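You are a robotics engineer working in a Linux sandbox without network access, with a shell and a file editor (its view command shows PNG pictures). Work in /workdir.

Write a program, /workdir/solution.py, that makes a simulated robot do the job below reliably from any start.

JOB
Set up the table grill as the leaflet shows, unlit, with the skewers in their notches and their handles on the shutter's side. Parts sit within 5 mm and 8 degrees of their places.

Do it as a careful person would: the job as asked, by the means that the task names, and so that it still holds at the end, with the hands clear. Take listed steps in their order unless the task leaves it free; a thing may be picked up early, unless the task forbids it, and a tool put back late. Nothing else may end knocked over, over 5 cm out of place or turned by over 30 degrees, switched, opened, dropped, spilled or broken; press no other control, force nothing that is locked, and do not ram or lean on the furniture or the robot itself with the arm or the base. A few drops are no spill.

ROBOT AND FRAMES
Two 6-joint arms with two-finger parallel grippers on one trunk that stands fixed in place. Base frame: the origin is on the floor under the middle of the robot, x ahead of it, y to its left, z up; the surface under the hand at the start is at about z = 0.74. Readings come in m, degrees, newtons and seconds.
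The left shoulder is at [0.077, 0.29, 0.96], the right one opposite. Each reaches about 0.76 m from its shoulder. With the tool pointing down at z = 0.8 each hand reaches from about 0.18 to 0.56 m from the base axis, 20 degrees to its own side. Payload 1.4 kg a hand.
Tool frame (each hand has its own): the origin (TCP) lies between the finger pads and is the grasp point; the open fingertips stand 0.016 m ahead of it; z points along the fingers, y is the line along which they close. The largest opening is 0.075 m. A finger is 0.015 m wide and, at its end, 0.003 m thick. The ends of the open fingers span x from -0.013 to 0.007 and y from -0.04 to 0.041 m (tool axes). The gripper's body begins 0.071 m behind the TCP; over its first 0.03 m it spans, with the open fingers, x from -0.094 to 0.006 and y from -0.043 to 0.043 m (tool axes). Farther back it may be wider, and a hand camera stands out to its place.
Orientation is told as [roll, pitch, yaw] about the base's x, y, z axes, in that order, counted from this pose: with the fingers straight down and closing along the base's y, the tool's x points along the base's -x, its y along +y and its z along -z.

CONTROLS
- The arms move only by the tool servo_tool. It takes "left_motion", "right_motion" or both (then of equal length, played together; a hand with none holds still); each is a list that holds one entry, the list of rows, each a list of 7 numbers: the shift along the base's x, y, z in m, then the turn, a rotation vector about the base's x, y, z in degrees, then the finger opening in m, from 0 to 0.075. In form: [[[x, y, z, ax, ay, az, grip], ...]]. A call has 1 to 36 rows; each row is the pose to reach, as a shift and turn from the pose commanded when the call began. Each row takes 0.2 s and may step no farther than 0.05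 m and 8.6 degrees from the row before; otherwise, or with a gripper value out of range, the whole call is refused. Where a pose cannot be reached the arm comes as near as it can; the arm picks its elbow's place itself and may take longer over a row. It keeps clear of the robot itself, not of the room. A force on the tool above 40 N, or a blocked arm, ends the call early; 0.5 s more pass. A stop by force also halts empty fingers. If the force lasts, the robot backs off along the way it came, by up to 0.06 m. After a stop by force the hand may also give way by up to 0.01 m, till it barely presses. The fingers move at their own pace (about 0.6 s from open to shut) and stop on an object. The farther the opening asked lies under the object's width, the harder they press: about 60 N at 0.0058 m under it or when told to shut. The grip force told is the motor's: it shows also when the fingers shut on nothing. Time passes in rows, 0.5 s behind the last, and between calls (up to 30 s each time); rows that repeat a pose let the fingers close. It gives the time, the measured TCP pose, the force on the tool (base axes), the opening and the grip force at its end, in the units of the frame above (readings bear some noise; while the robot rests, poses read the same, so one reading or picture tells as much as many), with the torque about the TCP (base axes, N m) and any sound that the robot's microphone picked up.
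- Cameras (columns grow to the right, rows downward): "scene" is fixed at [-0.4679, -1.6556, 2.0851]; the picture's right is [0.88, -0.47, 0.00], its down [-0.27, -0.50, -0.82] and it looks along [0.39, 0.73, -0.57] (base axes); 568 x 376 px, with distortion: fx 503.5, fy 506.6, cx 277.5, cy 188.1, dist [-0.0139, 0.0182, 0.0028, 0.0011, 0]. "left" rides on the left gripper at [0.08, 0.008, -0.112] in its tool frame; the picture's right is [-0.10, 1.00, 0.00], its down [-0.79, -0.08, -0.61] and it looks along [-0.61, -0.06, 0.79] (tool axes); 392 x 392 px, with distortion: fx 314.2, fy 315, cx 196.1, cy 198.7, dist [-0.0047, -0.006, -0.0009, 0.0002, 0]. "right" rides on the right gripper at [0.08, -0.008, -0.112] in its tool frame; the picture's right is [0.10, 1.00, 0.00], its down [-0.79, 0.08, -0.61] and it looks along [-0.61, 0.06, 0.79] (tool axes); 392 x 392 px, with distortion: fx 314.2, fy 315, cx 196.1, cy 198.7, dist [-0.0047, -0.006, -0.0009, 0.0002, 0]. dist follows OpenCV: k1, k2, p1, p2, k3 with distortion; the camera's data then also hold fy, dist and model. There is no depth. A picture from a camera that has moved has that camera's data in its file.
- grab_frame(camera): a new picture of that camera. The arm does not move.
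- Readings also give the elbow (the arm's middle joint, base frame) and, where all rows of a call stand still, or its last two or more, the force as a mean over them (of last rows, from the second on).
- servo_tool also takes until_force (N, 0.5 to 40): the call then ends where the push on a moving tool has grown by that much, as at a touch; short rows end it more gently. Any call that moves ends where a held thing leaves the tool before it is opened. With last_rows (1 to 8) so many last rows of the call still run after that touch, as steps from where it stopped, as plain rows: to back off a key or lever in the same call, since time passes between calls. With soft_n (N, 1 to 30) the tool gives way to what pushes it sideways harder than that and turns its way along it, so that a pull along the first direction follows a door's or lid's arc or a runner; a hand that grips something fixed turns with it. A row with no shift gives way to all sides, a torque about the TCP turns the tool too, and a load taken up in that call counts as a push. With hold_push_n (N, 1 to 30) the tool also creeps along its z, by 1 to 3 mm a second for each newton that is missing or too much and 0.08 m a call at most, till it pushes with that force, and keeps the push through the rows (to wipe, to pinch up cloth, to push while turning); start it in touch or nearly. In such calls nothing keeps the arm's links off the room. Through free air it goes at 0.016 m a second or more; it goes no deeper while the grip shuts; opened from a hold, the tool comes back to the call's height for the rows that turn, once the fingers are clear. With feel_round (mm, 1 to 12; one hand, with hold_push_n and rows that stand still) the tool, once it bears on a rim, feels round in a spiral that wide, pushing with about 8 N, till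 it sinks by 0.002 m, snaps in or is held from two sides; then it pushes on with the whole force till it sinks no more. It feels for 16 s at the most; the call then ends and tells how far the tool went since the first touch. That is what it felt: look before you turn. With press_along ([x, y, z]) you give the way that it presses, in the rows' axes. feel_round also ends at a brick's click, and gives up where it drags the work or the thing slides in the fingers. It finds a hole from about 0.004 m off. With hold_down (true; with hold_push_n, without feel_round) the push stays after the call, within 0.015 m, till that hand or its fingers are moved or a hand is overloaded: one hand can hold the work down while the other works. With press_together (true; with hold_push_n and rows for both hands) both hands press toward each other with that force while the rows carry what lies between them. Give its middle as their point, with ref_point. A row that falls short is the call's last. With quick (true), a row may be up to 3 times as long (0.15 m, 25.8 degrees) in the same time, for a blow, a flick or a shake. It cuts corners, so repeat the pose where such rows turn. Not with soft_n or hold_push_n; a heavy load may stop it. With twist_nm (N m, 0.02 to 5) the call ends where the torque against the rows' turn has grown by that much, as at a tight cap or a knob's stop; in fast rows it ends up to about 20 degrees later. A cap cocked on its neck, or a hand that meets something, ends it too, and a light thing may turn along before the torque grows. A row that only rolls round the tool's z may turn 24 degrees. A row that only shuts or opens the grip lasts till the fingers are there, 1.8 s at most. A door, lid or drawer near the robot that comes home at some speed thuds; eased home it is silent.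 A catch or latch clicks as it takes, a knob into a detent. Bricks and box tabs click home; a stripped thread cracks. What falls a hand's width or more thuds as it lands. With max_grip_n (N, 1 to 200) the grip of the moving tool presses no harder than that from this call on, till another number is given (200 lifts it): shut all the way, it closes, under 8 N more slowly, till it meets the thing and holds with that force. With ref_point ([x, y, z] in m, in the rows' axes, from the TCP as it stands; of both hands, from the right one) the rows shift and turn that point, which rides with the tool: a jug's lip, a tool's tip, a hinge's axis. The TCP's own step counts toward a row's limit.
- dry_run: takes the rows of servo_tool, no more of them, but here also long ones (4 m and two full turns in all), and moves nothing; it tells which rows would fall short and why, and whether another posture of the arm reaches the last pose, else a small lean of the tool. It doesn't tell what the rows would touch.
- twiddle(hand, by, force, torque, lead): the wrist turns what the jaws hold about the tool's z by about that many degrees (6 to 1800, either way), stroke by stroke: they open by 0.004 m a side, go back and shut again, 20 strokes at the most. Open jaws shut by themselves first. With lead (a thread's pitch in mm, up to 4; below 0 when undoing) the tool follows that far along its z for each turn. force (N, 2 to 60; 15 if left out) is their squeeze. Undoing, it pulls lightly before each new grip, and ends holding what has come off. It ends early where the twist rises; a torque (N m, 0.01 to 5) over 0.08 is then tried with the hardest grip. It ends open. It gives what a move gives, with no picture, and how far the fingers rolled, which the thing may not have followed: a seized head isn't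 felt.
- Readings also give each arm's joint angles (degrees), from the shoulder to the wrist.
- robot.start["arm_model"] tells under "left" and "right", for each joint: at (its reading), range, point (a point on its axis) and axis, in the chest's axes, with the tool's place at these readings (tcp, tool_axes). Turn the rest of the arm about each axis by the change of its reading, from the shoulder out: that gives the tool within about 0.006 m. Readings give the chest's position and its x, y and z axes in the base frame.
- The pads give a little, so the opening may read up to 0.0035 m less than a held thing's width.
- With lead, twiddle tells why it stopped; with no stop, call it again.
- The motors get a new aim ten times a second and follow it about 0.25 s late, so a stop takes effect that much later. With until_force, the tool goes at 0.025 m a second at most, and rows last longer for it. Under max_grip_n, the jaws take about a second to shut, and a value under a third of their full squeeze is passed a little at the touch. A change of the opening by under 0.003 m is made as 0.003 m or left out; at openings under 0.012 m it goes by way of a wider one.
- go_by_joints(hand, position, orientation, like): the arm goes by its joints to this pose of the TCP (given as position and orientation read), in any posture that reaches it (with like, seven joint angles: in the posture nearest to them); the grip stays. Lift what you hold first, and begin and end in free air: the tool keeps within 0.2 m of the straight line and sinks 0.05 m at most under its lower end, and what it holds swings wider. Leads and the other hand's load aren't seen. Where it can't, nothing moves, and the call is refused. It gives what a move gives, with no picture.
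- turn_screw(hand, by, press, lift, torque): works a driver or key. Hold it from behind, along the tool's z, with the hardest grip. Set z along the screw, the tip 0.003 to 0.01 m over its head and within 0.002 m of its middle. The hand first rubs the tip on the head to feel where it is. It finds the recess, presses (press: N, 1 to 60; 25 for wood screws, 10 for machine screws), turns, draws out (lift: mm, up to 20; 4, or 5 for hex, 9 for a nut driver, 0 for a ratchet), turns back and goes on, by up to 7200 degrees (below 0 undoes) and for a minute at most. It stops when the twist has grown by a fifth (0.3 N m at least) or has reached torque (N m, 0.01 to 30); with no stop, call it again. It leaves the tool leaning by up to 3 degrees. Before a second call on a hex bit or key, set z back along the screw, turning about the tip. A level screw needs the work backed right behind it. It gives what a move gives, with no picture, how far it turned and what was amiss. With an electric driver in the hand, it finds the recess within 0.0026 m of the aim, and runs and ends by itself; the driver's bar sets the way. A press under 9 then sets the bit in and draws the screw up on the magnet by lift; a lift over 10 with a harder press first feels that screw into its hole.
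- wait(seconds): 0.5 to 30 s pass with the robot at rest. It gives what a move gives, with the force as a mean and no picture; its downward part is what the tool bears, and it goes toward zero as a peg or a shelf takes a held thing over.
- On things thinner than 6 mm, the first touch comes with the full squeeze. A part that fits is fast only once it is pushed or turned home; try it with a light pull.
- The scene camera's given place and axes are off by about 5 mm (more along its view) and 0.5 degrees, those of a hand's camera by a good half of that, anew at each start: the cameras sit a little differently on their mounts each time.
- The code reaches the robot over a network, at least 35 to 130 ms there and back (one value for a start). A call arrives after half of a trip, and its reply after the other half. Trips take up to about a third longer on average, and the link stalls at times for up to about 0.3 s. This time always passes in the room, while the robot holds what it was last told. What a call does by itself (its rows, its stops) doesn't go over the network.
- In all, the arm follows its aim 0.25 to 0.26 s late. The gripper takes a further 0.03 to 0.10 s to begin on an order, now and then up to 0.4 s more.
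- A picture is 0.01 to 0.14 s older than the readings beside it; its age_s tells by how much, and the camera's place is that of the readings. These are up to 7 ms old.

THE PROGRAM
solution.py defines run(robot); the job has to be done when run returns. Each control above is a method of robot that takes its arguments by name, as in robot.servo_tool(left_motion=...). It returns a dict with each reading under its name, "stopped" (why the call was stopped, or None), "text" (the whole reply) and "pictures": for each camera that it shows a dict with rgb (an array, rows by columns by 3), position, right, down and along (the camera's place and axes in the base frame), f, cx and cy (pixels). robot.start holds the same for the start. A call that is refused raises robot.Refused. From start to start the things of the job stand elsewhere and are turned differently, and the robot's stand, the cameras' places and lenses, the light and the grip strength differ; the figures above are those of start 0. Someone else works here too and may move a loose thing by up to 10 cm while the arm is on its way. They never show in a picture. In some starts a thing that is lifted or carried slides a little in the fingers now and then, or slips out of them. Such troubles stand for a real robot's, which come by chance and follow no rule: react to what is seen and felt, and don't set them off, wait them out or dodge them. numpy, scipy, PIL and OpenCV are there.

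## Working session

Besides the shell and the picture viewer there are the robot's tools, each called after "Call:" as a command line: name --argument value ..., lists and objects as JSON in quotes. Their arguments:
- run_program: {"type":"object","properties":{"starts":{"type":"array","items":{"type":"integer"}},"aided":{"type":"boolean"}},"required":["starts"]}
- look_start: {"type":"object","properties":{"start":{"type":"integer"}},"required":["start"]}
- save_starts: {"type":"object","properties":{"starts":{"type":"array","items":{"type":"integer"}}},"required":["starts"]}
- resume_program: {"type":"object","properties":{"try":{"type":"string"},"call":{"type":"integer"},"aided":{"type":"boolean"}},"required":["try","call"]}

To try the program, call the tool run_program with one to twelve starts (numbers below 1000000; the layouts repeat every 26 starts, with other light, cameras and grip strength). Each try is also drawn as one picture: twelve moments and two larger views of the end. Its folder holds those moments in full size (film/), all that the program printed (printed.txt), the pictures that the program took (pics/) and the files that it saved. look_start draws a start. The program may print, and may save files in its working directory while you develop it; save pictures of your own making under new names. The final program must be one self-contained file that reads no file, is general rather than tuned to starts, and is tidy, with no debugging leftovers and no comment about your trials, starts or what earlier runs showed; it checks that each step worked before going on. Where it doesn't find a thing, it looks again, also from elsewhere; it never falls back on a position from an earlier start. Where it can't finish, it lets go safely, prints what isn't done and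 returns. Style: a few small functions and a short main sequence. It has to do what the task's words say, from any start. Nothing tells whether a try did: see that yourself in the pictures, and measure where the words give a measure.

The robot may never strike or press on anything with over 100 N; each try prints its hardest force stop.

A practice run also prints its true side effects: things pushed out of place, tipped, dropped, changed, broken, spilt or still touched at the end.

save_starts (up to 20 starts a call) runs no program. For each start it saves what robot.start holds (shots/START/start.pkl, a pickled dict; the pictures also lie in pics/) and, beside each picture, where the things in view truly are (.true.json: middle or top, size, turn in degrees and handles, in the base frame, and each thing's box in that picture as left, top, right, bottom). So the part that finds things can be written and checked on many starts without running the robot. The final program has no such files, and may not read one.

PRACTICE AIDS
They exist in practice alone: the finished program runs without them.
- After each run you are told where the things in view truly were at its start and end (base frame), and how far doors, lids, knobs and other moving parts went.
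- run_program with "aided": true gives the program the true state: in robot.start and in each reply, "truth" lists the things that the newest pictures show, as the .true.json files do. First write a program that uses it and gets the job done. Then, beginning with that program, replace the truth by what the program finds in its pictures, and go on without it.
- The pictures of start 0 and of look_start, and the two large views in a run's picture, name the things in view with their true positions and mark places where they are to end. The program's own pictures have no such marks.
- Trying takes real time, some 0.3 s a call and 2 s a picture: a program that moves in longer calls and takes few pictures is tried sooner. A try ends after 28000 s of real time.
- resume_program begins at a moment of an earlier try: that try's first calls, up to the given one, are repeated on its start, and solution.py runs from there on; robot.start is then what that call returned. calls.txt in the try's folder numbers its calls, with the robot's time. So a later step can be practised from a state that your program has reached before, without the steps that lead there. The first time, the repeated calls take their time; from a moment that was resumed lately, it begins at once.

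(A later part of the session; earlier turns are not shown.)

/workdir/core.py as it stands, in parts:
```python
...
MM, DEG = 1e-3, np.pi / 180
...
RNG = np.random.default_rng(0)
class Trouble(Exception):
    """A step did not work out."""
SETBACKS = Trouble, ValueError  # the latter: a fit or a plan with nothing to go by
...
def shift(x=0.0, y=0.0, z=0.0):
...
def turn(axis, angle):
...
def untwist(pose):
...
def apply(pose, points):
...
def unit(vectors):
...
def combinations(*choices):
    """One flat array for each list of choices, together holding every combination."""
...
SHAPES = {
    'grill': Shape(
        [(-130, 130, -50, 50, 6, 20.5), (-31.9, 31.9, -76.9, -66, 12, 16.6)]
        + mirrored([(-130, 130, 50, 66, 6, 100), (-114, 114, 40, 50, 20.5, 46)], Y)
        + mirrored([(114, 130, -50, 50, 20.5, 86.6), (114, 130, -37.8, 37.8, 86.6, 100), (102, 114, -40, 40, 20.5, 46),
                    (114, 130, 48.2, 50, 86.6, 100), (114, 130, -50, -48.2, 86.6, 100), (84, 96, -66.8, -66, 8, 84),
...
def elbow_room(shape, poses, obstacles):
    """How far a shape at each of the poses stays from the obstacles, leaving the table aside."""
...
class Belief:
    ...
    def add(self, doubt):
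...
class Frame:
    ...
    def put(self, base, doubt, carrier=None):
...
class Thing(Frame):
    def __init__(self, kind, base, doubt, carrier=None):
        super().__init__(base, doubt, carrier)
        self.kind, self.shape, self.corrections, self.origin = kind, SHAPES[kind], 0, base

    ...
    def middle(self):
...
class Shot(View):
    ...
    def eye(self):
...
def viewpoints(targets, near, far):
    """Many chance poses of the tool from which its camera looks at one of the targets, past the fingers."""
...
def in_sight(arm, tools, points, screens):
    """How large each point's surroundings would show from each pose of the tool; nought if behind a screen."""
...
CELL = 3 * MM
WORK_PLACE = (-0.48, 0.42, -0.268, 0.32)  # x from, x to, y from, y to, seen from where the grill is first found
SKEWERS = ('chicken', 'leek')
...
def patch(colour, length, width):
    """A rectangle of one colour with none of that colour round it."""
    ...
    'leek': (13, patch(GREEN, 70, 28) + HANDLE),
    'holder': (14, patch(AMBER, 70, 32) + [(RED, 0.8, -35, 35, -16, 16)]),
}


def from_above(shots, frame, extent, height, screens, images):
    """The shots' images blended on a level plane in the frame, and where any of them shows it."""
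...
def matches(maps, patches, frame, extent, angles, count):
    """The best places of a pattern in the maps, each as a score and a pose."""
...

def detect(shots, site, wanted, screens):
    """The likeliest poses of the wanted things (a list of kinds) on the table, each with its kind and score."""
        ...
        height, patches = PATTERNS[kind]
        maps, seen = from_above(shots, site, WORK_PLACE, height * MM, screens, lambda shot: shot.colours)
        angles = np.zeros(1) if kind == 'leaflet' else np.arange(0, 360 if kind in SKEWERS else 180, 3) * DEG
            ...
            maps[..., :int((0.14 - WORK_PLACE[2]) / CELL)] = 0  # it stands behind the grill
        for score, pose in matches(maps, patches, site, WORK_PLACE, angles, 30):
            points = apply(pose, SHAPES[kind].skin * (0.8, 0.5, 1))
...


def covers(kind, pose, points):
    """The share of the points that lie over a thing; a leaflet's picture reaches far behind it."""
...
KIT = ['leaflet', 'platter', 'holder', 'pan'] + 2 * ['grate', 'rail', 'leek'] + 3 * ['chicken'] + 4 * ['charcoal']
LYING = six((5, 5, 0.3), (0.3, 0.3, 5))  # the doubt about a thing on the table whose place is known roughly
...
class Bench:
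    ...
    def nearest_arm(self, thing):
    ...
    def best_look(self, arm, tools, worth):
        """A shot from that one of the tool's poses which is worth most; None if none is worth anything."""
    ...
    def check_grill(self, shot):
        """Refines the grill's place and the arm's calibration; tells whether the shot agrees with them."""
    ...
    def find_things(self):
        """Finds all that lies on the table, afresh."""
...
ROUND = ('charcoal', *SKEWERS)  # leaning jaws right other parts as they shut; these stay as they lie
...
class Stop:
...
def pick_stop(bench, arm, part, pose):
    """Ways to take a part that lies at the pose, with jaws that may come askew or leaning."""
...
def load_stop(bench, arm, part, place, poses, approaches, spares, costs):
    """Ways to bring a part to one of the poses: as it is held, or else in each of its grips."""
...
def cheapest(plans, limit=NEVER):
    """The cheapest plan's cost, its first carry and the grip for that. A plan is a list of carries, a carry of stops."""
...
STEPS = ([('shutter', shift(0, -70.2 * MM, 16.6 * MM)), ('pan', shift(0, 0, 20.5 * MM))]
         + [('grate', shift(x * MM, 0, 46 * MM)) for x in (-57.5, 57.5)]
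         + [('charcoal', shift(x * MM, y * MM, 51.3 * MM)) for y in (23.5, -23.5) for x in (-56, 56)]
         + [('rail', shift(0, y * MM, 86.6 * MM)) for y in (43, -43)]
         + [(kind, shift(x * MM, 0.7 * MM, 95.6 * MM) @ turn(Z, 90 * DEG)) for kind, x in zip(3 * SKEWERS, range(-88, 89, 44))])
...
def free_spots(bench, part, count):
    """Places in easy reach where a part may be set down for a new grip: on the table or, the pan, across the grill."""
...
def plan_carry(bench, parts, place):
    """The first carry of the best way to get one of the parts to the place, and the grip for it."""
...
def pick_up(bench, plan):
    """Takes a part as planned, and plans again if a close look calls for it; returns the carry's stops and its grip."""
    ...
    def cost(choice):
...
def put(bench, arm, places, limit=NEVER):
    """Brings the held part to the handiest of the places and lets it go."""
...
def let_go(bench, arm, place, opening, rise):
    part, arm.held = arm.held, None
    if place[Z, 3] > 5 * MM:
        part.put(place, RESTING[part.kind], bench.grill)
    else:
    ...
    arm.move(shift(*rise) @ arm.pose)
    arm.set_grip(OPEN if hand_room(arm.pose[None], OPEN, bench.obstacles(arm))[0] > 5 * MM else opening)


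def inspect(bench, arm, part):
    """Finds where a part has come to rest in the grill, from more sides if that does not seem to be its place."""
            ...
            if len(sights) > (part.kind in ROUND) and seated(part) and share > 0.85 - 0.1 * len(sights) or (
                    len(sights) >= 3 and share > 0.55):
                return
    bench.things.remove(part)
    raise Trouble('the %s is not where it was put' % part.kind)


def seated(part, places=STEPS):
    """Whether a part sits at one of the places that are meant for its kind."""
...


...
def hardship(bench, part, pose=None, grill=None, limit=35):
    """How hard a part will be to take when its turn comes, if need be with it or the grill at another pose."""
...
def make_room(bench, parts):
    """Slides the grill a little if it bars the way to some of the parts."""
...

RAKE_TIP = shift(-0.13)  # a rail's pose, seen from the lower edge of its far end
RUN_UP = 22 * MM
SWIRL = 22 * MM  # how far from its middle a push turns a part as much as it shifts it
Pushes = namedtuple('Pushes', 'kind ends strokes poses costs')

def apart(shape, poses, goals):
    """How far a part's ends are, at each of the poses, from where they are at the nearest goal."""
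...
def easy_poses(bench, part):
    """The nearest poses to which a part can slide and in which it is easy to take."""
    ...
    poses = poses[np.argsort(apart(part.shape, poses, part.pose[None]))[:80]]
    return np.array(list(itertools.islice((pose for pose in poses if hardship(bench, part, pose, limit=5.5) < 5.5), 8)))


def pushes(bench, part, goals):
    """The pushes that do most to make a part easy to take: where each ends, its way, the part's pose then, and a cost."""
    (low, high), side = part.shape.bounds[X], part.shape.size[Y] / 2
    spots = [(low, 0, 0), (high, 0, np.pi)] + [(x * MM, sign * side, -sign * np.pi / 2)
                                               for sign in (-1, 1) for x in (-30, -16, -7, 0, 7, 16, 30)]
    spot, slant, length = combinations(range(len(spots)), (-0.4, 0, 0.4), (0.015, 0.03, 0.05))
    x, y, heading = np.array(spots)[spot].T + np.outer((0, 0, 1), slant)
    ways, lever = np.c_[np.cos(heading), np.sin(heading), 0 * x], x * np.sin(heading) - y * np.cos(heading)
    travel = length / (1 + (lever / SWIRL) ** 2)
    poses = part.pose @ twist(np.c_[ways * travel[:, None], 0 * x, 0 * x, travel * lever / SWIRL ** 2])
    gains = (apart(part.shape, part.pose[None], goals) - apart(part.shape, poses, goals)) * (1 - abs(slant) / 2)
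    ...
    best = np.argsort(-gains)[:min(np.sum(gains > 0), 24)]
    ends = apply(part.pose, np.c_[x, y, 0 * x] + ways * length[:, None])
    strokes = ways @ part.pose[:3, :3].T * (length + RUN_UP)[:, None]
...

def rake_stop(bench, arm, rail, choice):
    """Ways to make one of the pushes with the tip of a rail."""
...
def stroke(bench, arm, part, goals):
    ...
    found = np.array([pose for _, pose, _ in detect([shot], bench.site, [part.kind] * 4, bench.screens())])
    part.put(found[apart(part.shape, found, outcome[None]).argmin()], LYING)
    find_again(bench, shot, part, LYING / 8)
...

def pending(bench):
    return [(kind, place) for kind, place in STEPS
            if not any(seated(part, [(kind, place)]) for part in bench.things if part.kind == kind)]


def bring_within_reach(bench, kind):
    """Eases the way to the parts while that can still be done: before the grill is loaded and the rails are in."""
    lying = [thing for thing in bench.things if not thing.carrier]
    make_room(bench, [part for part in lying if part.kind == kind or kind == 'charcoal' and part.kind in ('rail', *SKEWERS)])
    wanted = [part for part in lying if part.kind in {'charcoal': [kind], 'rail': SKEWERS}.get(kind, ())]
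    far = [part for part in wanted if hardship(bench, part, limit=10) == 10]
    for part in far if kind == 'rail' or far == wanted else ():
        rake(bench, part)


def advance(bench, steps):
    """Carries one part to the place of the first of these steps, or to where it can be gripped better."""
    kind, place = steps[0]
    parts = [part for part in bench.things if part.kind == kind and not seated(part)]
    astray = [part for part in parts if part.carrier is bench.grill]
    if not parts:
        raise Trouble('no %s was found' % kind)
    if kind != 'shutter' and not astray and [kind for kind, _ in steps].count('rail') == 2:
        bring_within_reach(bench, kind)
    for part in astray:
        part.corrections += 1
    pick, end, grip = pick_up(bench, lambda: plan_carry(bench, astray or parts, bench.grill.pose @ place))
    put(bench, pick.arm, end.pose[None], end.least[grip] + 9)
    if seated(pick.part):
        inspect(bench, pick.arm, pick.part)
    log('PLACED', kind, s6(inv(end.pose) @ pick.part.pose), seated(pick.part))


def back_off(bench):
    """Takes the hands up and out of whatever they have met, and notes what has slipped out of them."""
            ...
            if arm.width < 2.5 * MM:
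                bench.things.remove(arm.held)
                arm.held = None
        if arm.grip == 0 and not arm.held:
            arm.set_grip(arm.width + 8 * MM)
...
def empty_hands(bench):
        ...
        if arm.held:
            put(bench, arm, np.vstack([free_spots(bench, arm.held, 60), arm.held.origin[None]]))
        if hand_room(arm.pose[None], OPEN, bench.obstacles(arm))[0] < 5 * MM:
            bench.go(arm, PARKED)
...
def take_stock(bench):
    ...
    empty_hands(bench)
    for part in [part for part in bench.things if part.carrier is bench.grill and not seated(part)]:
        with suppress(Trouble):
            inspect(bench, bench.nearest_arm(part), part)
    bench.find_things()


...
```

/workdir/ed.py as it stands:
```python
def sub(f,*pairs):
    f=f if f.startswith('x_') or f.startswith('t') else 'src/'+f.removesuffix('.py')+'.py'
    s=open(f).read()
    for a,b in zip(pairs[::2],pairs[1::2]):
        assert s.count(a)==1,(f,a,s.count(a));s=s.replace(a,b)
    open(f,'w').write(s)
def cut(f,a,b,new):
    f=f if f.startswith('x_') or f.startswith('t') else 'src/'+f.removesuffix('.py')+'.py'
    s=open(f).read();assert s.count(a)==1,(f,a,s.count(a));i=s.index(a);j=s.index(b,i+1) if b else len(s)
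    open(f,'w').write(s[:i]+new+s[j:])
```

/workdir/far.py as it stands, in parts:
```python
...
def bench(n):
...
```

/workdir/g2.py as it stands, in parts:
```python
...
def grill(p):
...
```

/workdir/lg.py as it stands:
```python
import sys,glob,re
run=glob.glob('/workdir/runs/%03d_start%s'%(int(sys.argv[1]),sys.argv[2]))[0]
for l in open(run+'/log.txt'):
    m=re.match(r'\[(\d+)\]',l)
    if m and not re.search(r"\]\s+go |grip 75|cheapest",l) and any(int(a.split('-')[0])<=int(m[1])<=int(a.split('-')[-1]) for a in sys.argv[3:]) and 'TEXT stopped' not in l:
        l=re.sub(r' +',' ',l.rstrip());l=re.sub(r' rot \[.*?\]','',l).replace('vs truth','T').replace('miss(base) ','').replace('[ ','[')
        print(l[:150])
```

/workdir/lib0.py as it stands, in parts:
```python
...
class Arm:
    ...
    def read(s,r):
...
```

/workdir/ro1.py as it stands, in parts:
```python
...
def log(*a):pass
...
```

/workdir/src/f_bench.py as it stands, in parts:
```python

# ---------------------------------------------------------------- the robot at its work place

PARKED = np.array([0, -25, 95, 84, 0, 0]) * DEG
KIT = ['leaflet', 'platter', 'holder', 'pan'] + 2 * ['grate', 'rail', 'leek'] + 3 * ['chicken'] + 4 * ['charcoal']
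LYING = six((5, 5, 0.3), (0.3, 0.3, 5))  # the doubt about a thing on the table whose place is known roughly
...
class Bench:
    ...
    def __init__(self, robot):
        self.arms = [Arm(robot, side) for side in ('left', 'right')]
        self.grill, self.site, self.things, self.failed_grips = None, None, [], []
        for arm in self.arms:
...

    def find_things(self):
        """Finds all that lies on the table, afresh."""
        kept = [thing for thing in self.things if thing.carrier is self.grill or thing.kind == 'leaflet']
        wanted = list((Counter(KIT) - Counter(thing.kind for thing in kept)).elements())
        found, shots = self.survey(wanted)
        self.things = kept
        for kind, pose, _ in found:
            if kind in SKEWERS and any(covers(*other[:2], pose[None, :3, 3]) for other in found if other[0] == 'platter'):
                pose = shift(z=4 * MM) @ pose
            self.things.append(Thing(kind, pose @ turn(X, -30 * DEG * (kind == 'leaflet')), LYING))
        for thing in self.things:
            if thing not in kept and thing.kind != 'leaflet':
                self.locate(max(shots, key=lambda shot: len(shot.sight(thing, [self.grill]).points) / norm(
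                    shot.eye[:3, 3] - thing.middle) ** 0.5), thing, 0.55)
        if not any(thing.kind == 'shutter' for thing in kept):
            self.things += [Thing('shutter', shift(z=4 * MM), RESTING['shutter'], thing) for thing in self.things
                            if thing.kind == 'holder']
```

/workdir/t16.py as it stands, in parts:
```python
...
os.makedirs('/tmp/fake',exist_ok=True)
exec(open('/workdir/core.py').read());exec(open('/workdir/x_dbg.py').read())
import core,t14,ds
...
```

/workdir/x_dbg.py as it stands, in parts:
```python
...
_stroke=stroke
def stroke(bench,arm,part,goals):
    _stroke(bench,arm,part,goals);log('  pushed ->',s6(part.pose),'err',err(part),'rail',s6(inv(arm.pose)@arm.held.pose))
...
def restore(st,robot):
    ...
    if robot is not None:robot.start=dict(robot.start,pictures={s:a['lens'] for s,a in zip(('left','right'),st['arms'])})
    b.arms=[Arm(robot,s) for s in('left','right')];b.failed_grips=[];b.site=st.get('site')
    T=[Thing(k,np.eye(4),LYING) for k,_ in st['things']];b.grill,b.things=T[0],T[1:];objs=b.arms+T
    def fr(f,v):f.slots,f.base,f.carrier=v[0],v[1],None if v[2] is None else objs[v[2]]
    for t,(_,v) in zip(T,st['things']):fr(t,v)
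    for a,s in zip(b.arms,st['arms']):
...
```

View /workdir/view/b.png

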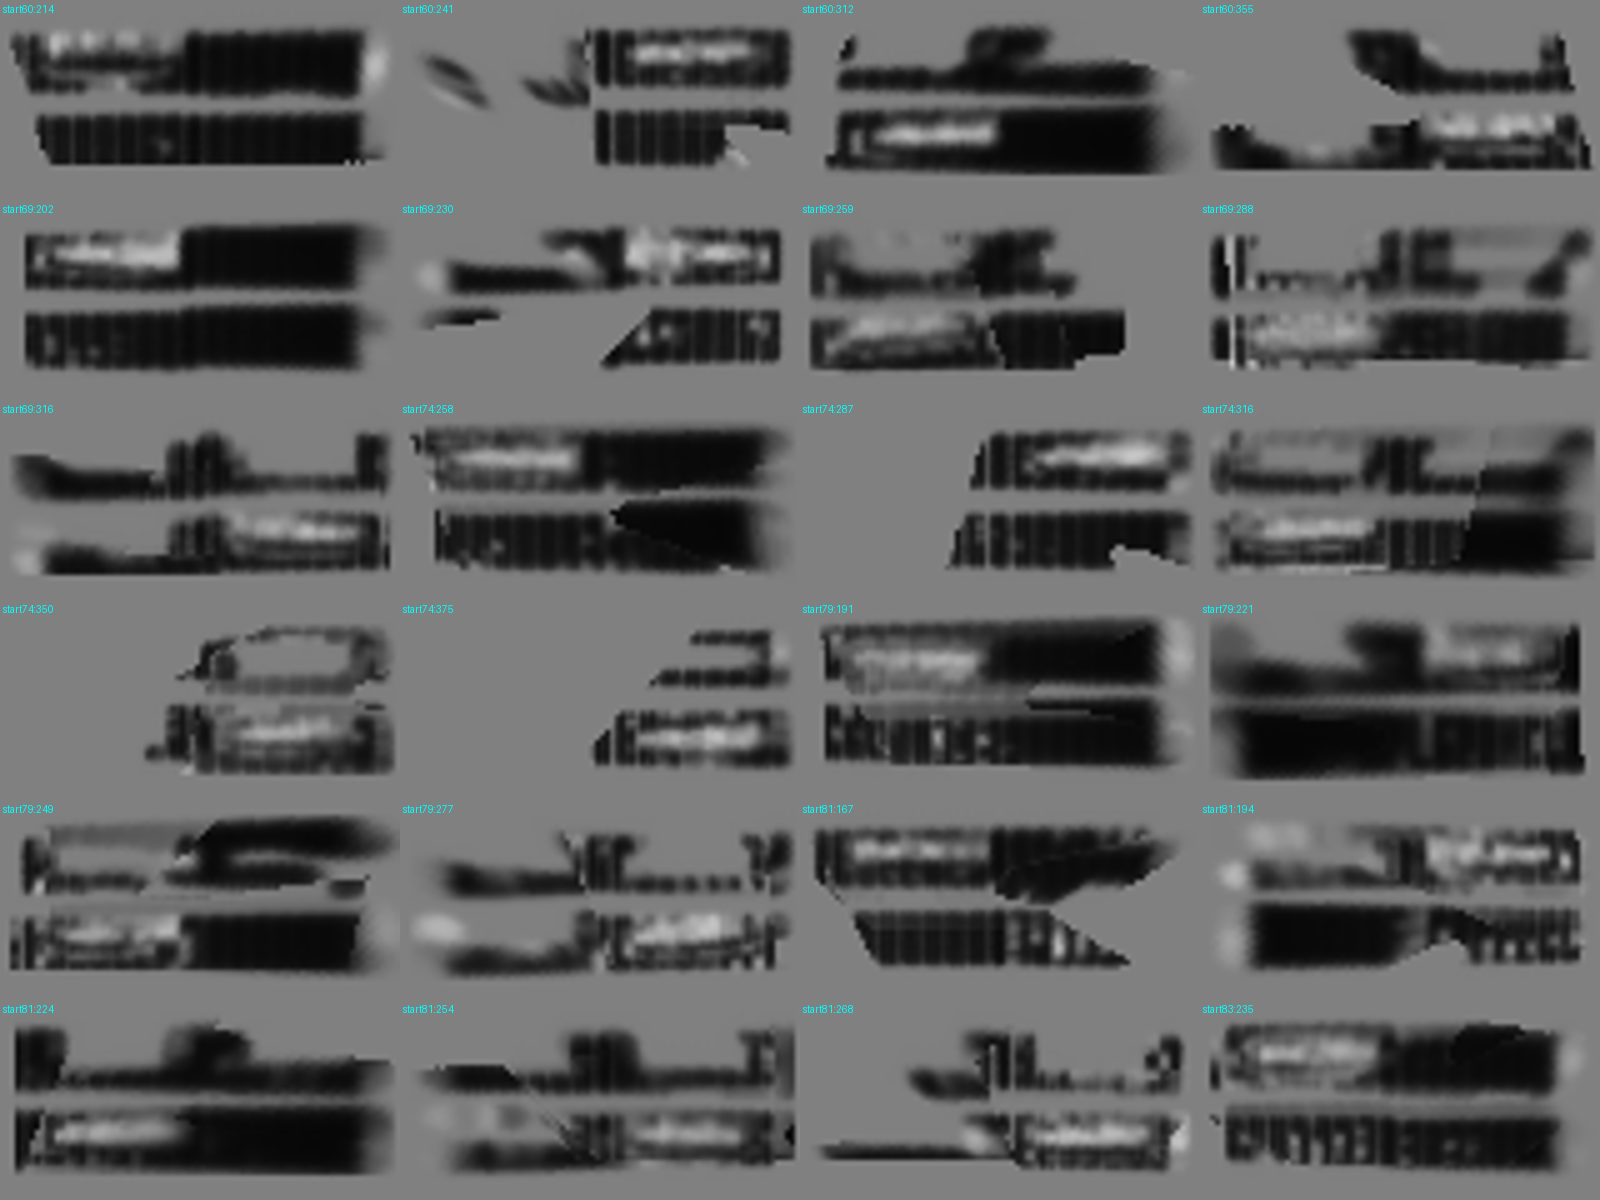

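```bash
cd /workdir && cat > ph3.py <<'E'
exec(open('/workdir/ro1.py').read().split("\nif __name__")[0])
def smooth(b,shot,T):
    """How free each pixel is of edges that run across the grill, as those of the grates' slots do."""
    way=unit(np.diff(project(shot.picture,apply(inv(shot.eye)@b.grill.pose,np.array([(-.01,0,.05),(.01,0,.05)]))),axis=0)[0])
    g=shot.tones.mean(-1);slope=abs(sum(w*cv2.Sobel(g,cv2.CV_32F,*o,ksize=5)/128 for w,o in zip(way,((1,0),(0,1)))))
    return np.float32(1-cv2.dilate(slope,np.ones((5,5)))/T).clip(-1,1)[None]
ims=[];lb=[];out=[]
for run in sorted(glob.glob('/workdir/runs/02[2-4]*')):
    if not os.path.exists(run+'/rec.pkl'):continue
    C=calls(run);T=open(run+'/log.txt').read()
    for seg in T.split('CHECKPOINT')[:-1]:
        m=re.search(r'\[(\d+)\]\s+inspected (charcoal) ',seg)
        if not m:continue
        ns=[int(x) for x in re.findall(r'\[(\d+)\]\s+inspect ',seg)][-3:]
        b=bench_at(run,int(m[1]));shots=[shot_at(b,C,n) for n in ns]
        for sh in shots:b.check_grill(sh)
        ch=[t for t in b.things if t.kind=='charcoal' and t.carrier is b.grill]
        if not ch:continue
        part=min(ch,key=lambda t:sum(norm(project(sh.picture,apply(inv(sh.eye),t.middle[None]))[0]-(196,110)) for sh in shots));b.things.remove(part);ch.remove(part)
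        ext=(-.111,.112,-.048,.049);r=[]
        for thr in (.15,.25):
            maps,seen=from_above(shots,b.grill.pose,ext,.063,[(t.shape.cores,t.pose) for t in [b.grill]+ch],lambda s:smooth(b,s,thr))
            maps*=(abs(np.arange(*ext[2:],CELL))>.01)&(abs(np.arange(*ext[2:],CELL))<.04)
            ms=matches(maps,[(0,1,-41,41,-11,11)],b.grill.pose,ext,np.arange(0,180,5)*DEG,8)
            d=untwist(inv(part.pose)@ms[0][1]);other=[s for s,p in ms if norm((p-part.pose)[:2,3])>.035]+[0]
            r+=[ms[0][0],other[0],norm(d[:2])*1000,(d[5]/DEG+90)%180-90]
        out.append(r)
        if len(ims)<24:ims.append(Image.fromarray(np.uint8((maps[0].T[::-1]*127+128).clip(0,255))).convert('RGB').resize((400,170)));lb.append(run[18:]+':'+m[1])
out=np.array(out);np.set_printoptions(precision=2)
print(len(out));print(np.percentile(abs(out),[0,5,25,50,75,95,100],axis=0))
sheet(ims,4,'/workdir/view/b.png',lb)
E
OMP_NUM_THREADS=1 timeout 570 python ph3.py 2>&1 | tail -20
```

```text
59
[[  0.01   0.     4.02   3.28   0.24   0.     0.29   0.13]
 [  0.02   0.     6.36   9.     0.26   0.04   0.63   0.32]
 [  0.08   0.02  12.77  17.49   0.31   0.07   2.94   0.88]
 [  0.1    0.03  16.37  20.65   0.35   0.1    4.05   3.55]
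 [  0.13   0.05  19.61  25.44   0.38   0.13   6.42   4.67]
 [  0.2    0.09  29.94  68.66   0.48   0.21   8.37  13.39]
 [  0.28   0.11 124.6   85.4    0.54   0.23  12.62  19.94]]
```

```bash
cd /workdir && python lg.py 24 115 276-286 336-346 | cut -c1-150; grep -n "^\[28[0-4]\].* go \|^\[34[0-3]\].* go " runs/024_start115/log.txt | cut -c1-120; cat x_tow.py | head -30
```

```text
[277] loc l grill 0.91*/0.91 455 moved (-0.8 -0.2 0.3|0.0 -0.0 0.2) T [-11.4 6.5 0. ]
[277] inspect charcoal 0.89 (-0.2 -0.2 0.1|2.9 -0.1 0.5)
[277] inspected charcoal 0.89/0.92 err [-1.5 -0.8 -0.1] tilt 0 TRUE [1.3 0.1 0.2] yaw 1 tilt 0
[277] PLACED charcoal (0.0 -0.3 0.1|2.9 -0.1 0.6) True
[277] CHECKPOINT 8 cpu 150 wall 893
[277] barred 0
[280] loc r charcoal 0.95 63 moved (-7.3 6.8 -0.8|-0.0 0.3 1.0) T [-0.5 1.4 0.6] tilt 0
[281] grip 32.0 -> 32.8
[283] loc r grill 0.92 77 moved (-1.5 0.0 0.3|0.4 0.2 0.4) T [-10.9 6.1 0. ]
[284] move [-7.5 -6.3 11.5] F [-11.5 -14.3 20.7]
[284] FAILED something is in the way to the charcoal
[285] move [14.8 7.7 -11.6] F [7. -0.6 -2.3]
[337] loc l rail 0.90*/0.91 277 moved (-2.3 -1.3 0.5|-0.8 -0.1 0.2) T [1.9 -2.1 0.4] tilt 0
[337] loc l rail 0.84*/0.85 222 moved (-3.5 -0.4 -0.1|-0.3 -0.1 -1.3) T [1.6 -2.3 0.4] tilt 0
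[338] move [-0.6 1.3 0.9] F [-0.3 1.2 2.1]
[339] loc l rail 0.83*/0.86 291 moved (0.4 0.2 -0.0|-0.6 -0.0 0.1) T [2.2 -1.6 0.4] tilt 0
[340] move [-0.8 0.7 -1.3] F [-0.4 -0.2 2. ]
[341] move [-0.3 1.1 -0.3] F [-1.5 2.3 -0.2]
[342] grip 0.0 -> 8.8
[343] move [-0.1 -2.7 -5.8] F [0.4 0.2 -4.8]
[343] RAKE charcoal (650.4 -9.3 740.0|-0.0 -0.0 -20.4) left 0.03125 0.51838017 (22.3 -0.0 28.7|0.0 -174.8 0.0)
[343] TROUBLE in go : no free way for the left arm
[343] FAILED no free way for the left arm
[345] move [0.2 -0.5 -1.1] F [0.2 -0.4 -5.4]
526:[282]   go r [21.9 58.6 62.5 21.  -7.7 48.6] miss [-0.3 -0.   0.4  0.1  0.8 -0.1] 0.1s
670:[343] TROUBLE in go : no free way for the left arm
def grip_test(bench,arm,part,x,z,w,lean,skew,squeeze):
    tilt,flip=combinations(np.arange(-20,50,5),(0,180))
    H=shift(x*MM,0,z*MM)@turn(Z,(flip+skew)*DEG)@turn(X,lean*DEG*np.cos(flip*DEG))@turn(Y,-tilt*DEG)@DOWN@shift(*-PAD);op=(w/np.cos(skew*DEG)+9+.4*abs(skew))*MM
    tools=part.pose@H;dn=np.array([5.5*MM,op/2+2.5*MM,TIP])*abs(tools[:,Z,:3]);rise=(part.pose[Z,3]+4*MM-tools[:,Z,3]+dn.sum(-1)).clip(0,5*MM);tools=shift(z=rise)@tools
    ok=np.flatnonzero((arm.slack(tools)>0)&(hand_room(tools,op,bench.obstacles(arm,part))>0.5*MM))
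    if not len(ok):print('  no way',part.kind,x,lean);return
    i=ok[abs(tilt[ok]).argmin()];g=inv(part.pose)@tools[i]
    arm.set_grip(op);bench.go(arm,arm.joints_for(part.pose@g@shift(z=-BACK)));find_again(bench,arm.look(),part,LYING/2)
    arm.move(part.pose@g@shift(z=-.025));find_again(bench,arm.look(),part,LYING/5)
    arm.move(part.pose@g@shift(z=-.008));m=arm.move(part.pose@g);t0=arm.pose
    arm.set_grip(0,max_grip_n=squeeze);w1=arm.width;arm.look();a=true_of(part)[1]
    arm.move(shift(z=.03)@t0);arm.robot.wait(seconds=3);arm.look();b=true_of(part)[1]
    arm.move(shift(z=.002)@t0);arm.set_grip(op);arm.move(arm.pose@shift(z=-.05));shot=arm.look();c=true_of(part)[1]
    print(' ',part.kind,'x',x,'lean',lean,'skew',skew,'tilt',tilt[i],'rise %.1f miss %.1f w %.1f'%(rise[i]*1000,m*1000,w1*1000),'|',' '.join('z%.0f y%.0f t%d'%(t['centre'][2]*1000-740,t['yaw'],t['tilt']) for t in(a,b,c)))
    t=c;T=shift(t['centre'][0],t['centre'][1],t['foot_top_z'][0])@turn(Z,t['yaw']*DEG+90*DEG)@shift(0.017)
    P=bench.grill.pose@inv(D.G)@T;part.put(shift(*P[:2,3],part.pose[Z,3])@turn(Z,np.arctan2(P[1,0],P[0,0])),LYING)
def slide_test(bench,arm,end,d):
    grill=bench.grill;tilt,flip=combinations(np.arange(-20,50,5),(0,180))
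    tools=grill.pose@shift(end*.122,0,.091)@turn(Z,(90+flip)*DEG)@turn(Y,-tilt*DEG)@DOWN@shift(*-PAD)
    ok=np.flatnonzero((arm.slack(tools)>3*DEG)&(hand_room(tools,.032,bench.obstacles(arm))>3*MM));i=ok[abs(tilt[ok]).argmin()];g=inv(grill.pose)@tools[i]
    arm.set_grip(.032);bench.go(arm,arm.joints_for(grill.pose@g@shift(z=-BACK)));bench.check_grill(arm.look());G0=D.G
    arm.move(grill.pose@g@shift(z=-.01));arm.move(grill.pose@g);arm.set_grip(0,max_grip_n=200);f0=arm.force
    d=np.array(d)*MM;w=end*.122*d[1]/(.09**2+.122**2);new=grill.pose@shift(d[0],d[1]-w*end*.122)@turn(Z,w);target=new@g;lag=np.zeros(3)
    for _ in range(3):
        arm.move(shift(*lag)@target,pace=.15,touch=True);lag+=(target-arm.pose)[:3,3]*(1,1,0);arm.look();print('   lag',lag*1000,'F',arm.force-f0,s6(inv(G0)@D.G),true_of(grill)[1]['tilt'])
    arm.move(arm.pose);arm.set_grip(.032);arm.move(shift(z=.05)@arm.pose);arm.look();print('  planned',s6(inv(grill.pose)@new),'true',s6(inv(G0)@D.G))
    grill.put(grill.pose@inv(G0)@D.G,LYING);bench.find_grill()
def run(robot):
    robot=Spy(robot);bench=Bench(robot)
    bench.find_grill();bench.find_things();checkpoint()
```

```bash
cd /workdir && ls runs/024_start115/ck | sort -n | tr '\n' ' '; python lg.py 24 115 320-336 346-420 | grep -v "loc . grill\|move \[" | cut -c1-170 | head -50; S=0.5 python ov.py 24 115 280 283 337; cat rk1.py
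```

```text
34.pkl 59.pkl 88.pkl 117.pkl 146.pkl 195.pkl 225.pkl 247.pkl 277.pkl 316.pkl 387.pkl 452.pkl 480.pkl 505.pkl 530.pkl 552.pkl 578.pkl 603.pkl 630.pkl [322] grip 0.0 -> 15.9
[323] slide short [-9.3 18.2 0. ]
[324] slide short [-8.8 16.7 0. ]
[325] slide short [-8.6 15.1 0. ]
[326] slide short [-8.4 13.9 0. ]
[327] slide short [-8. 12.5 0. ]
[328] slide short [-7.4 10.6 0. ]
[329] slide short [-4.5 3.7 0. ]
[331] grip 32.0 -> 32.0
[334] RAKE goals (653.5 -8.7 740.0|-0.0 0.0 14.4) (654.4 -9.3 740.0|-0.0 0.0 17.7) (647.5 -13.5 740.0|-0.0 0.0 19.9)
[335] grip 25.0 -> 25.0
[348] loc l rail 0.81*/0.81/0.82 155 moved (-1.7 -0.1 -0.5|0.5 -0.1 0.1) T [0.5 0. 0.1] tilt 11
[348] release (-0.0 0.0 1.0|-0.0 -0.0 180.0) opening 20
[351] loc l rail 0.82*/0.81/0.81 155 moved (0.1 0.0 -0.3|0.1 -0.1 -0.0) T [0.6 -1.7 -0.2] tilt 1
[355] loc l rail 0.85*/0.82 155 moved (0.0 0.0 -0.2|0.1 -0.0 0.0) T [2.2 -1.5 0.2] tilt 1
[355] bottom rail [-0. 1.2 -0.3] top 0.6
[355] before release TRUE [-32.5 -121.7 -85.6] yaw 19 tilt 1
[356] grip 20.3 -> 20.0
[387] things Counter({'charcoal': 4, 'chicken': 3, 'grate': 2, 'rail': 2, 'leek': 2, 'leaflet': 1, 'pan': 1, 'shutter': 1, 'platter': 1, 'holder': 1})
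[387] CHECKPOINT 8 cpu 307 wall 1460
[387] barred 0
[387] RAKE goals (654.3 -11.7 740.0|-0.0 0.0 14.9) (651.9 -5.7 740.0|-0.0 0.0 18.8) (654.6 -7.8 740.0|-0.0 0.0 18.9)
[388] grip 25.0 -> 25.5
[391] loc l rail 0.92 281 moved (1.5 1.8 0.3|-0.1 -0.0 -1.3) T [2.1 -1.2 0.4] tilt 0
[391] loc l rail 0.83*/0.83 183 moved (3.1 0.8 -0.0|-0.2 0.1 -0.4) T [2.6 -1.5 0.2] tilt 0
[393] loc l rail 0.83*/0.86 286 moved (-0.0 0.1 -0.2|-0.4 -0.0 0.0) T [1.9 -0.9 0.4] tilt 0
[396] grip 0.0 -> 8.8
[397] RAKE charcoal (650.4 -9.3 740.0|-0.0 -0.0 -20.4) left 0.0 0.5102041 (22.7 0.0 28.8|-0.0 -179.9 0.0)
[400] loc l rail 0.82*/0.84/0.85 152 moved (-0.4 0.0 -0.2|0.6 -0.1 -0.0) T [-1. 0.8 2.3] tilt 32
[403] pushed [-18.1 -48.7 0. ] to (646.8 -19.1 740.0|-0.0 0.0 16.9) rail [-1.1 90.7 42.2]
[406] loc l charcoal 0.90*/0.90 47 moved (-1.5 0.4 -0.3|0.0 0.1 -0.8) T [0.3 1.1 0.3] tilt 0
[406] pushed -> (649.1 -18.5 740.0|-0.0 0.1 23.8) err [0.3 1.1 0.3] tilt 0 rail (23.0 0.0 28.9|0.0 179.8 -1.0)
[407] loc l rail 0.83*/0.85/0.85 152 moved (-0.0 0.0 -0.1|0.1 0.0 0.0) T [-0.3 -0.2 2.9] tilt 28
[407] release (0.0 -0.0 1.0|-0.0 -0.0 180.0) opening 20
[411] loc l rail 0.84*/0.85 152 moved (-0.0 0.0 -0.1|-0.0 0.0 -0.0) T [2.3 -2. 1.7] tilt 1
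[415] loc l rail 0.79*/0.81/0.81 152 moved (0.0 0.0 -0.0|-0.0 0.0 -0.0) T [2.3 -2.3 1.7] tilt 0
[415] bottom rail [0.5 0.9 0.1] top 0.6
[415] before release TRUE [95.5 -147.2 -86.6] yaw 8 tilt 0
[416] grip 20.3 -> 20.0
import sys
exec(open('/workdir/far.py').read().split("if __name__=='__main__':\n  for n in range")[0])
def log(*a):
    if a[0][:4]=='RAKE' or a[0]=='  pushed':print('  ',*a,flush=True)
def detect(shots,site,wanted,screens):return [(0,D.part.pose,1)]
_rake=rake
def rake(b,p):D.part=p;_rake(b,p)
for n in map(int,sys.argv[1:]):
    out=[];b=bench(n);t=time.time()
    for kind,gone in(('charcoal',('pan','grate','shutter')),('rail',('charcoal',))):
      b.things=[t for t in b.things if t.kind not in gone and not(t.kind=='charcoal' and t.middle[0]<.72)]
      for _ in range(3):
        try:bring_within_reach(b,kind);break
        except SETBACKS as e:print(e);empty_hands(b)
    print(n,out,time.time()-t)
```

View /workdir/view/a.png

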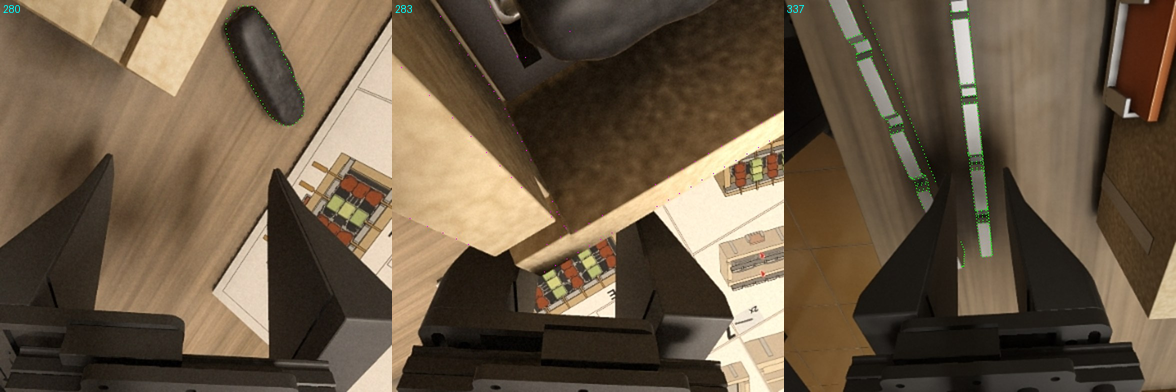

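```bash
cd /workdir && cat > /tmp/e.py <<'E'
from ed import *
# rake: any part but the rails and the shutter; skewers as the tool once the rails are loaded
sub('i_slide',"""RAKE_TIP = shift(-0.13)  # a rail's pose, seen from the lower edge of its far end
RUN_UP = 22 * MM
SWIRL = 22 * MM  # how far from its middle a push turns a part as much as it shifts it
""","""RUN_UP = 22 * MM
""",
"""    return np.array(list(itertools.islice((pose for pose in poses if hardship(bench, part, pose, limit=5.5) < 5.5), 8)))
""","""    poses = np.array(list(itertools.islice((pose for pose in poses if hardship(bench, part, pose, limit=5.5) < 5.5), 8)))
    return poses if part.kind in SKEWERS else np.vstack([poses, poses @ turn(Z, np.pi)])
""",
'''    """The pushes that do most to make a part easy to take: where each ends, its way, the part's pose then, and a cost."""
    (low, high), side = part.shape.bounds[X], part.shape.size[Y] / 2
    spots = [(low, 0, 0), (high, 0, np.pi)] + [(x * MM, sign * side, -sign * np.pi / 2)
                                               for sign in (-1, 1) for x in (-30, -16, -7, 0, 7, 16, 30)]
''','''    """The pushes that do most to make a part easy to take: where each ends, its way, the part's pose then, and a cost.

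    Flat parts are pushed by their handles. At the swirl's distance from the middle, a push turns as much as it shifts.
    """
    body, height, swirl = (part.shape.bounds, 7 * MM, 22 * MM) if part.kind in ROUND else (part.shape.boxes[1], 14 * MM, 45 * MM)
    (low, high), side = body[X], body[Y, 1]
    spots = [(low, 0, 0), (high, 0, np.pi)] + [(x, sign * side, -sign * np.pi / 2) for sign in (-1, 1)
                                               for x in np.array((-30, -16, -7, 0, 7, 16, 30)) * MM if abs(x) < 0.8 * high]
''',
"travel = length / (1 + (lever / SWIRL) ** 2)","travel = length / (1 + (lever / swirl) ** 2)",
"travel * lever / SWIRL ** 2","travel * lever / swirl ** 2",
"np.c_[x, y, 0 * x] + ways * length[:, None])","np.c_[x, y, 0 * x + height] + ways * length[:, None])")
cut('i_slide',"def rake_stop(","def stroke(",'''def rake_stop(bench, arm, stick, choice):
    """Ways to make one of the pushes with an end of the stick, which is a rail or a skewer."""
    (low, high), edge = stick.shape.bounds[X], stick.shape.boxes[0, Z, 0]
    tips = np.array([shift(-high, 0, -edge), turn(Z, np.pi) @ shift(-low, 0, -edge)])
    which, above, swing, slope, roll, tip = combinations(
        np.arange(len(choice.ends)), (0, 6), range(-90, 91, 15), (12, 25, 42, 60), range(-50, 51, 25), (0, 1))
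    ends, backs = choice.ends[which] + np.outer(above, (0, 0, MM)), -choice.strokes[which]
    heading = np.arctan2(*(ends - arm.foot.base[:3, 3])[:, 1::-1].T) + swing * DEG
    poses = shift(*ends.T) @ turn(Z, heading) @ turn(Y, slope * DEG) @ turn(X, roll * DEG) @ tips[tip]
    good = np.arange(len(poses))
    for share in (1, 0.5, 0):
        obstacles = [(shape, pose) for shape, pose in bench.obstacles(arm, stick) if share == 1 or shape is not SHAPES[choice.kind]]
        good = good[elbow_room(stick.shape, shift(*share * backs[good].T) @ poses[good], obstacles) > 4 * MM]
    costs = choice.costs[which] + (roll / 35) ** 2 + above / 3
    stop = load_stop(bench, arm, stick, poses[0], poses[good], backs[good], 0 * good, costs[good])
    stop.outcomes = choice.poses[which[good]]
    return stop


def rake(bench, part):
    """Draws a part to where it can be taken, if there is a way to: with a rail or, once they bear skewers, a skewer."""
    def plan():
        picks = [pick_stop(bench, arm, stick, stick.pose) for stick in sticks for arm in bench.arms]
        return cheapest([[(pick, ends[pick.arm])] for pick in picks])[1:]
    kinds = SKEWERS if any(thing.carrier for thing in bench.things if thing.kind in SKEWERS) else ['rail']
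    sticks = [thing for thing in bench.things if thing.kind in kinds and thing is not part]
    try:
        goals = easy_poses(bench, part)
        log("RAKE goals", *map(s6, goals[:8:3]))
        ends = {arm: rake_stop(bench, arm, sticks[0], pushes(bench, part, goals)) for arm in bench.arms}
        plan()
    except SETBACKS:
        log('RAKE impossible')
        return False
    pick, end, grip = pick_up(bench, plan)
    log('RAKE', part.kind, s6(part.pose), pick.arm.side, pick.least[grip], end.least[grip], s6(inv(pick.part.pose) @ pick.arm.pose))
    for _ in range(12):
        stroke(bench, pick.arm, part, goals)
        if hardship(bench, part, limit=8) < 8:
            break
    empty_hands(bench)
    return True


''')
sub('i_slide',"part.put(found[apart(part.shape, found, outcome[None]).argmin()], LYING)","part.put(found[norm(found[:, :3, 3] - outcome[:3, 3], axis=1).argmin()], LYING)")
cut('j_main',"def pending(","def back_off(",'''def pending(bench):
    return [(kind, place) for kind, place in STEPS
            if not any(part.inspected and seated(part, [(kind, place)]) for part in bench.things if part.kind == kind)]


def bring_within_reach(bench, kind):
    """Eases the way to the parts, mostly while that is simple: before the rails are in. Tells whether it raked."""
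    lying = [thing for thing in bench.things if not thing.carrier]
    if sum(thing.kind == 'rail' for thing in lying) == 2:
        make_room(bench, [part for part in lying if part.kind == kind or kind == 'charcoal' and part.kind in ('rail', *SKEWERS)])
    wanted, limit = [part for part in lying if part.kind in (SKEWERS if kind == 'rail' else [kind])], 25 if kind in SKEWERS else 10
    far = [part for part in wanted if hardship(bench, part, limit=limit) == limit]
    return any(rake(bench, part) for part in far if kind == 'rail' or far == wanted)


def advance(bench, steps):
    """Carries one part to the place of the first of these steps, or to where it can be gripped better."""
    kind, place = steps[0]
    parts = [part for part in bench.things if part.kind == kind and not seated(part)]
    astray = [part for part in parts if part.carrier is bench.grill]
    if not parts:
        raise Trouble('no %s was found' % kind)
    if kind != 'shutter' and not astray and bring_within_reach(bench, kind):
        return
    for part in astray:
        part.corrections += 1
    pick, end, grip = pick_up(bench, lambda: plan_carry(bench, astray or parts, bench.grill.pose @ place))
    put(bench, pick.arm, end.pose[None], end.least[grip] + 9)
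    log('PLACED', kind, s6(inv(end.pose) @ pick.part.pose), seated(pick.part))


''')
sub('j_main',"""if part.carrier is bench.grill and not seated(part)]:
        with suppress(Trouble):
            inspect(bench, bench.nearest_arm(part), part)
    bench.find_things()
""","""if part.carrier is bench.grill and not (part.inspected and seated(part))]:
        with suppress(Trouble):
            inspect(bench, bench.nearest_arm(part), part)
    bench.find_things()
    for kind, place in pending(bench)[:1]:
        if sum(thing.kind == kind for thing in bench.things) < KIT.count(kind):
            search_grill(bench, kind, place)
""",
"""            put(bench, arm, np.vstack([free_spots(bench, arm.held, 60), arm.held.origin[None]]))
""","""            put(bench, arm, np.vstack([arm.held.origin[None], free_spots(bench, arm.held, 60)]))
""")
sub('h_hand',"""OPEN, bench.obstacles(arm))[0] > 5 * MM else opening)
""","""OPEN, bench.obstacles(arm))[0] > 5 * MM else opening)
    if seated(part):
        inspect(bench, arm, part)
""",
"    part, arm.held = arm.held, None\n","    part, arm.held = arm.held, None\n    part.inspected = False\n",
"""                    len(sights) >= 3 and share > 0.55):
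                return
""","""                    len(sights) >= 3 and share > 0.55):
                part.inspected = True
                return
""",
"def seated(part,",'''def unslotted(shot, level):
    """How free each pixel is of edges that run across the grill, as those of the grates' slots do."""
    way = unit(np.diff(project(shot.picture, apply(inv(shot.eye) @ level, np.outer((0, 0.01), (1, 0, 0)))), axis=0)[0])
    slope = sum(share * cv2.Sobel(shot.tones.mean(-1), cv2.CV_32F, *order, ksize=5) for share, order in zip(way, ((1, 0), (0, 1))))
    return np.float32(1 - cv2.dilate(abs(slope), np.ones((5, 5))) / 36).clip(-1, 1)[None]


def search_grill(bench, kind, place):
    """Looks in the grill, at the height of its place, for a part that is missing from the table."""
    arm, level, shots = bench.nearest_arm(bench.grill), bench.grill.pose @ shift(z=place[Z, 3]), []
    screens = [(thing.shape.cores, thing.pose) for thing in [bench.grill, *bench.things] if bench.grill in (thing, thing.carrier)]
    for x in (-0.07, 0, 0.07):
        spots = apply(level, RNG.uniform((x - 0.04, -0.04, 0.012), (x + 0.04, 0.04, 0.012), (60, 3)))
        shot = bench.best_look(arm, viewpoints(spots, 0.16, 0.3), lambda tools: in_sight(arm, tools, spots, screens).mean(1))
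        shots += [shot] if shot and bench.check_grill(shot) else []
    if kind == 'charcoal':  # it is as dark as the grates, but hides their slots
        extent = (-0.111, 0.112, -0.039, 0.04)
        maps = from_above(shots, level, extent, 12 * MM, screens, lambda shot: unslotted(shot, level))[0]
        maps *= abs(np.arange(*extent[2:], CELL)) > 0.01
        found = [pose for score, pose in matches(maps, patch(0, 82, 22)[:1], level, extent, np.arange(0, 180, 5) * DEG, 1) if score > 0.27]
    else:
        found = [pose for _, pose, _ in detect(shots, level, [kind], screens, (-0.13, 0.13, -0.07, 0.07))]
    log('SEARCH', kind, *map(s6, inv(bench.grill.pose) @ np.reshape(found, (-1, 4, 4))))
    for pose in found:
        bench.things.append(Thing(kind, inv(bench.grill.pose) @ pose, LYING, bench.grill))
        inspect(bench, arm, bench.things[-1])


def seated(part,''')
sub('c_arm',"self.kind, self.shape, self.corrections, self.origin = kind, SHAPES[kind], 0, base","self.kind, self.shape, self.origin = kind, SHAPES[kind], base\n        self.corrections, self.inspected = 0, False")
sub('e_find',"def detect(shots, site, wanted, screens):","def detect(shots, site, wanted, screens, extent=WORK_PLACE):",
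"from_above(shots, site, WORK_PLACE, height","from_above(shots, site, extent, height","matches(maps, patches, site, WORK_PLACE, angles, 30)","matches(maps, patches, site, extent, angles, 30)")
sub('x_dbg.py',"for t,(_,v) in zip(T,st['things']):fr(t,v)","for t,(_,v) in zip(T,st['things']):fr(t,v);t.inspected=True")
E
PYTHONPATH=. python /tmp/e.py && python build.py x_dbg.py x_main.py && cat build.py && cat t16s.py
```

```text
import glob,sys
src=''.join(open(f).read() for f in sorted(glob.glob('/workdir/src/[a-y]_*.py')))
open('/workdir/core.py','w').write(src)
if len(sys.argv)>1:
    open('/workdir/solution.py','w').write(src+''.join('\n\n'+open(f).read() for f in sys.argv[1:] if f!='final'))
import sys,re
for l in sys.stdin:
    if not re.match(r'\d+ \d+ ',l):print(l.rstrip()[:200]);continue
    p=l.split('|');print(p[0],len(p)-1,' '.join('|'+q.strip() for q in p[1:] if float(q.split()[0])>6 or '[' in q))
```

```bash
cd /workdir && cat > /tmp/e.py <<'E'
from ed import *
sub('j_main',"np.vstack([arm.held.origin[None], free_spots(bench, arm.held, 60)])","np.vstack([free_spots(bench, arm.held, 60), arm.held.origin[None]])",
" before the rails are in. Tells whether it raked."," before the rails are in.",
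"    return any(rake(bench, part) for part in far if kind == 'rail' or far == wanted)\n","    for part in far if kind == 'rail' else far[:far == wanted]:\n        rake(bench, part)\n",
"""    if kind != 'shutter' and not astray and bring_within_reach(bench, kind):
        return
""","""    if kind != 'shutter' and not astray:
        bring_within_reach(bench, kind)
        if len(pending(bench)) > len(steps):
            return  # the rake came out of the grill, and goes back first
""",
"""                bench.things.remove(arm.held)
""","""                bench.things.remove(arm.held)
                bench.dropped.add(arm.held.kind)
""")
sub('i_slide',"        log('RAKE impossible')\n        return False","        log('RAKE impossible')\n        return","    empty_hands(bench)\n    return True\n","    empty_hands(bench)\n")
sub('h_hand',"""        shots += [shot] if shot and bench.check_grill(shot) else []
""","""        if not (shot and bench.check_grill(shot)):
            raise Trouble('no clear view into the grill')
        shots.append(shot)
""")
sub('e_find',"""[(RED, 0.8, -35, 35, -16, 16)]),
""","""[(RED, 0.8, -35, 35, -16, 16)]),
    'shutter': (6, patch(RED, 56, 45)),  # lying flat
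""")
cut('f_bench',"    def find_things(","\n\n\n# ----------------------------------------------------------------" if 0 else None,'''    def find_things(self):
        """Finds all that lies on the table, afresh. The shutter stands in its holder, unless it was dropped and lies flat."""
        kept = [thing for thing in self.things if thing.carrier is self.grill or thing.kind == 'leaflet']
        wanted = Counter(KIT + ['shutter'] * ('shutter' in self.dropped)) - Counter(thing.kind for thing in kept)
        found, shots = self.survey(list(wanted.elements()))
        self.things = list(kept)
        for kind, pose, _ in found:
            if kind in (*SKEWERS, 'shutter') and any(covers(*other[:2], pose[None, :3, 3]) for other in found if other[0] == 'platter'):
                pose = shift(z=4 * MM) @ pose
            if kind == 'shutter':  # the edge that faces the robot is taken for its top
                pose = pose @ turn(Z, np.pi * (pose[X, Y] < 0)) @ shift(0, 22.5 * MM, 3 * MM) @ turn(X, 90 * DEG)
            self.things.append(Thing(kind, pose @ turn(X, -30 * DEG * (kind == 'leaflet')), LYING))
        for thing in self.things[len(kept):]:
            if thing.kind != 'leaflet':
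                self.locate(max(shots, key=lambda shot: len(shot.sight(thing, [self.grill]).points) / norm(
                    shot.eye[:3, 3] - thing.middle) ** 0.5), thing, 0.55)
        if not any(thing.kind == 'shutter' for thing in self.things):
            self.things += [Thing('shutter', shift(z=4 * MM), RESTING['shutter'], thing) for thing in self.things
                            if thing.kind == 'holder']
''')
sub('f_bench',"self.grill, self.site, self.things, self.failed_grips = None, None, [], []","self.grill, self.site, self.things, self.failed_grips, self.dropped = None, None, [], [], set()")
sub('x_dbg.py',"b.failed_grips=[];","b.failed_grips=[];b.dropped=set();")
E
PYTHONPATH=. python /tmp/e.py && python build.py x_dbg.py x_main.py && tail -30 src/f_bench.py | head -8; grep -n "LYING" src/*.py | cut -c1-150
```

```text
        if not any(shot.arm is arm for shot in shots) and mine.sum() > 20:
            shots.append(self.calibrate(arm))
        for _ in range(10):
            open_spots = spots[mine & (seen < enough)]
            shot = len(open_spots) and self.best_look(arm, viewpoints(open_spots, 0.24, 0.44), gain)
            if not shot:
                return
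            self.check_grill(shot)
src/f_bench.py:7:LYING = six((5, 5, 0.3), (0.3, 0.3, 5))  # the doubt about a thing on the table whose place is known roughly
src/f_bench.py:91:        return count < 60 or self.locate(shot, self.grill, 0.6, [LYING] * (count > 200)) or count < 200
src/f_bench.py:96:        if self.grill and any(self.locate(self.look_at(arm, self.grill, (0.25, 0.45)), self.grill, 0.68, [LYING]) for _ in range(2))
src/f_bench.py:99:        grill = known or Thing('grill', np.eye(4), LYING)
src/f_bench.py:178:            self.things.append(Thing(kind, pose @ turn(X, -30 * DEG * (kind == 'leaflet')), LYING))
src/h_hand.py:64:        found = bench.locate(shot, thing, 0.6, [3 * LYING]) and (thing is part or bench.locate(shot, part))
src/h_hand.py:71:    arm, part, doubt = pick.arm, pick.part, LYING / 2
src/h_hand.py:77:        doubt = LYING / 8
src/h_hand.py:85:            bench.locate(shot, other, 0.7, [LYING])
src/h_hand.py:99:            find_again(bench, arm.look(), part, LYING / 8)
src/h_hand.py:109:        part.put(shift(z=3.5 * MM) @ part.pose @ part.shape.rolled(90 * DEG), LYING)
src/h_hand.py:237:        part.put(bench.grill.pose @ place, LYING)
src/h_hand.py:290:        bench.things.append(Thing(kind, inv(bench.grill.pose) @ pose, LYING, bench.grill))
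src/i_slide.py:54:    grill.put(shift(*-short) @ path[-1], LYING * (1, 1, 0.3, 0.3, 0.3, 1))
src/i_slide.py:184:    part.put(outcome, LYING)
src/i_slide.py:188:    part.put(found[norm(found[:, :3, 3] - outcome[:3, 3], axis=1).argmin()], LYING)
src/i_slide.py:189:    find_again(bench, shot, part, LYING / 8)
```

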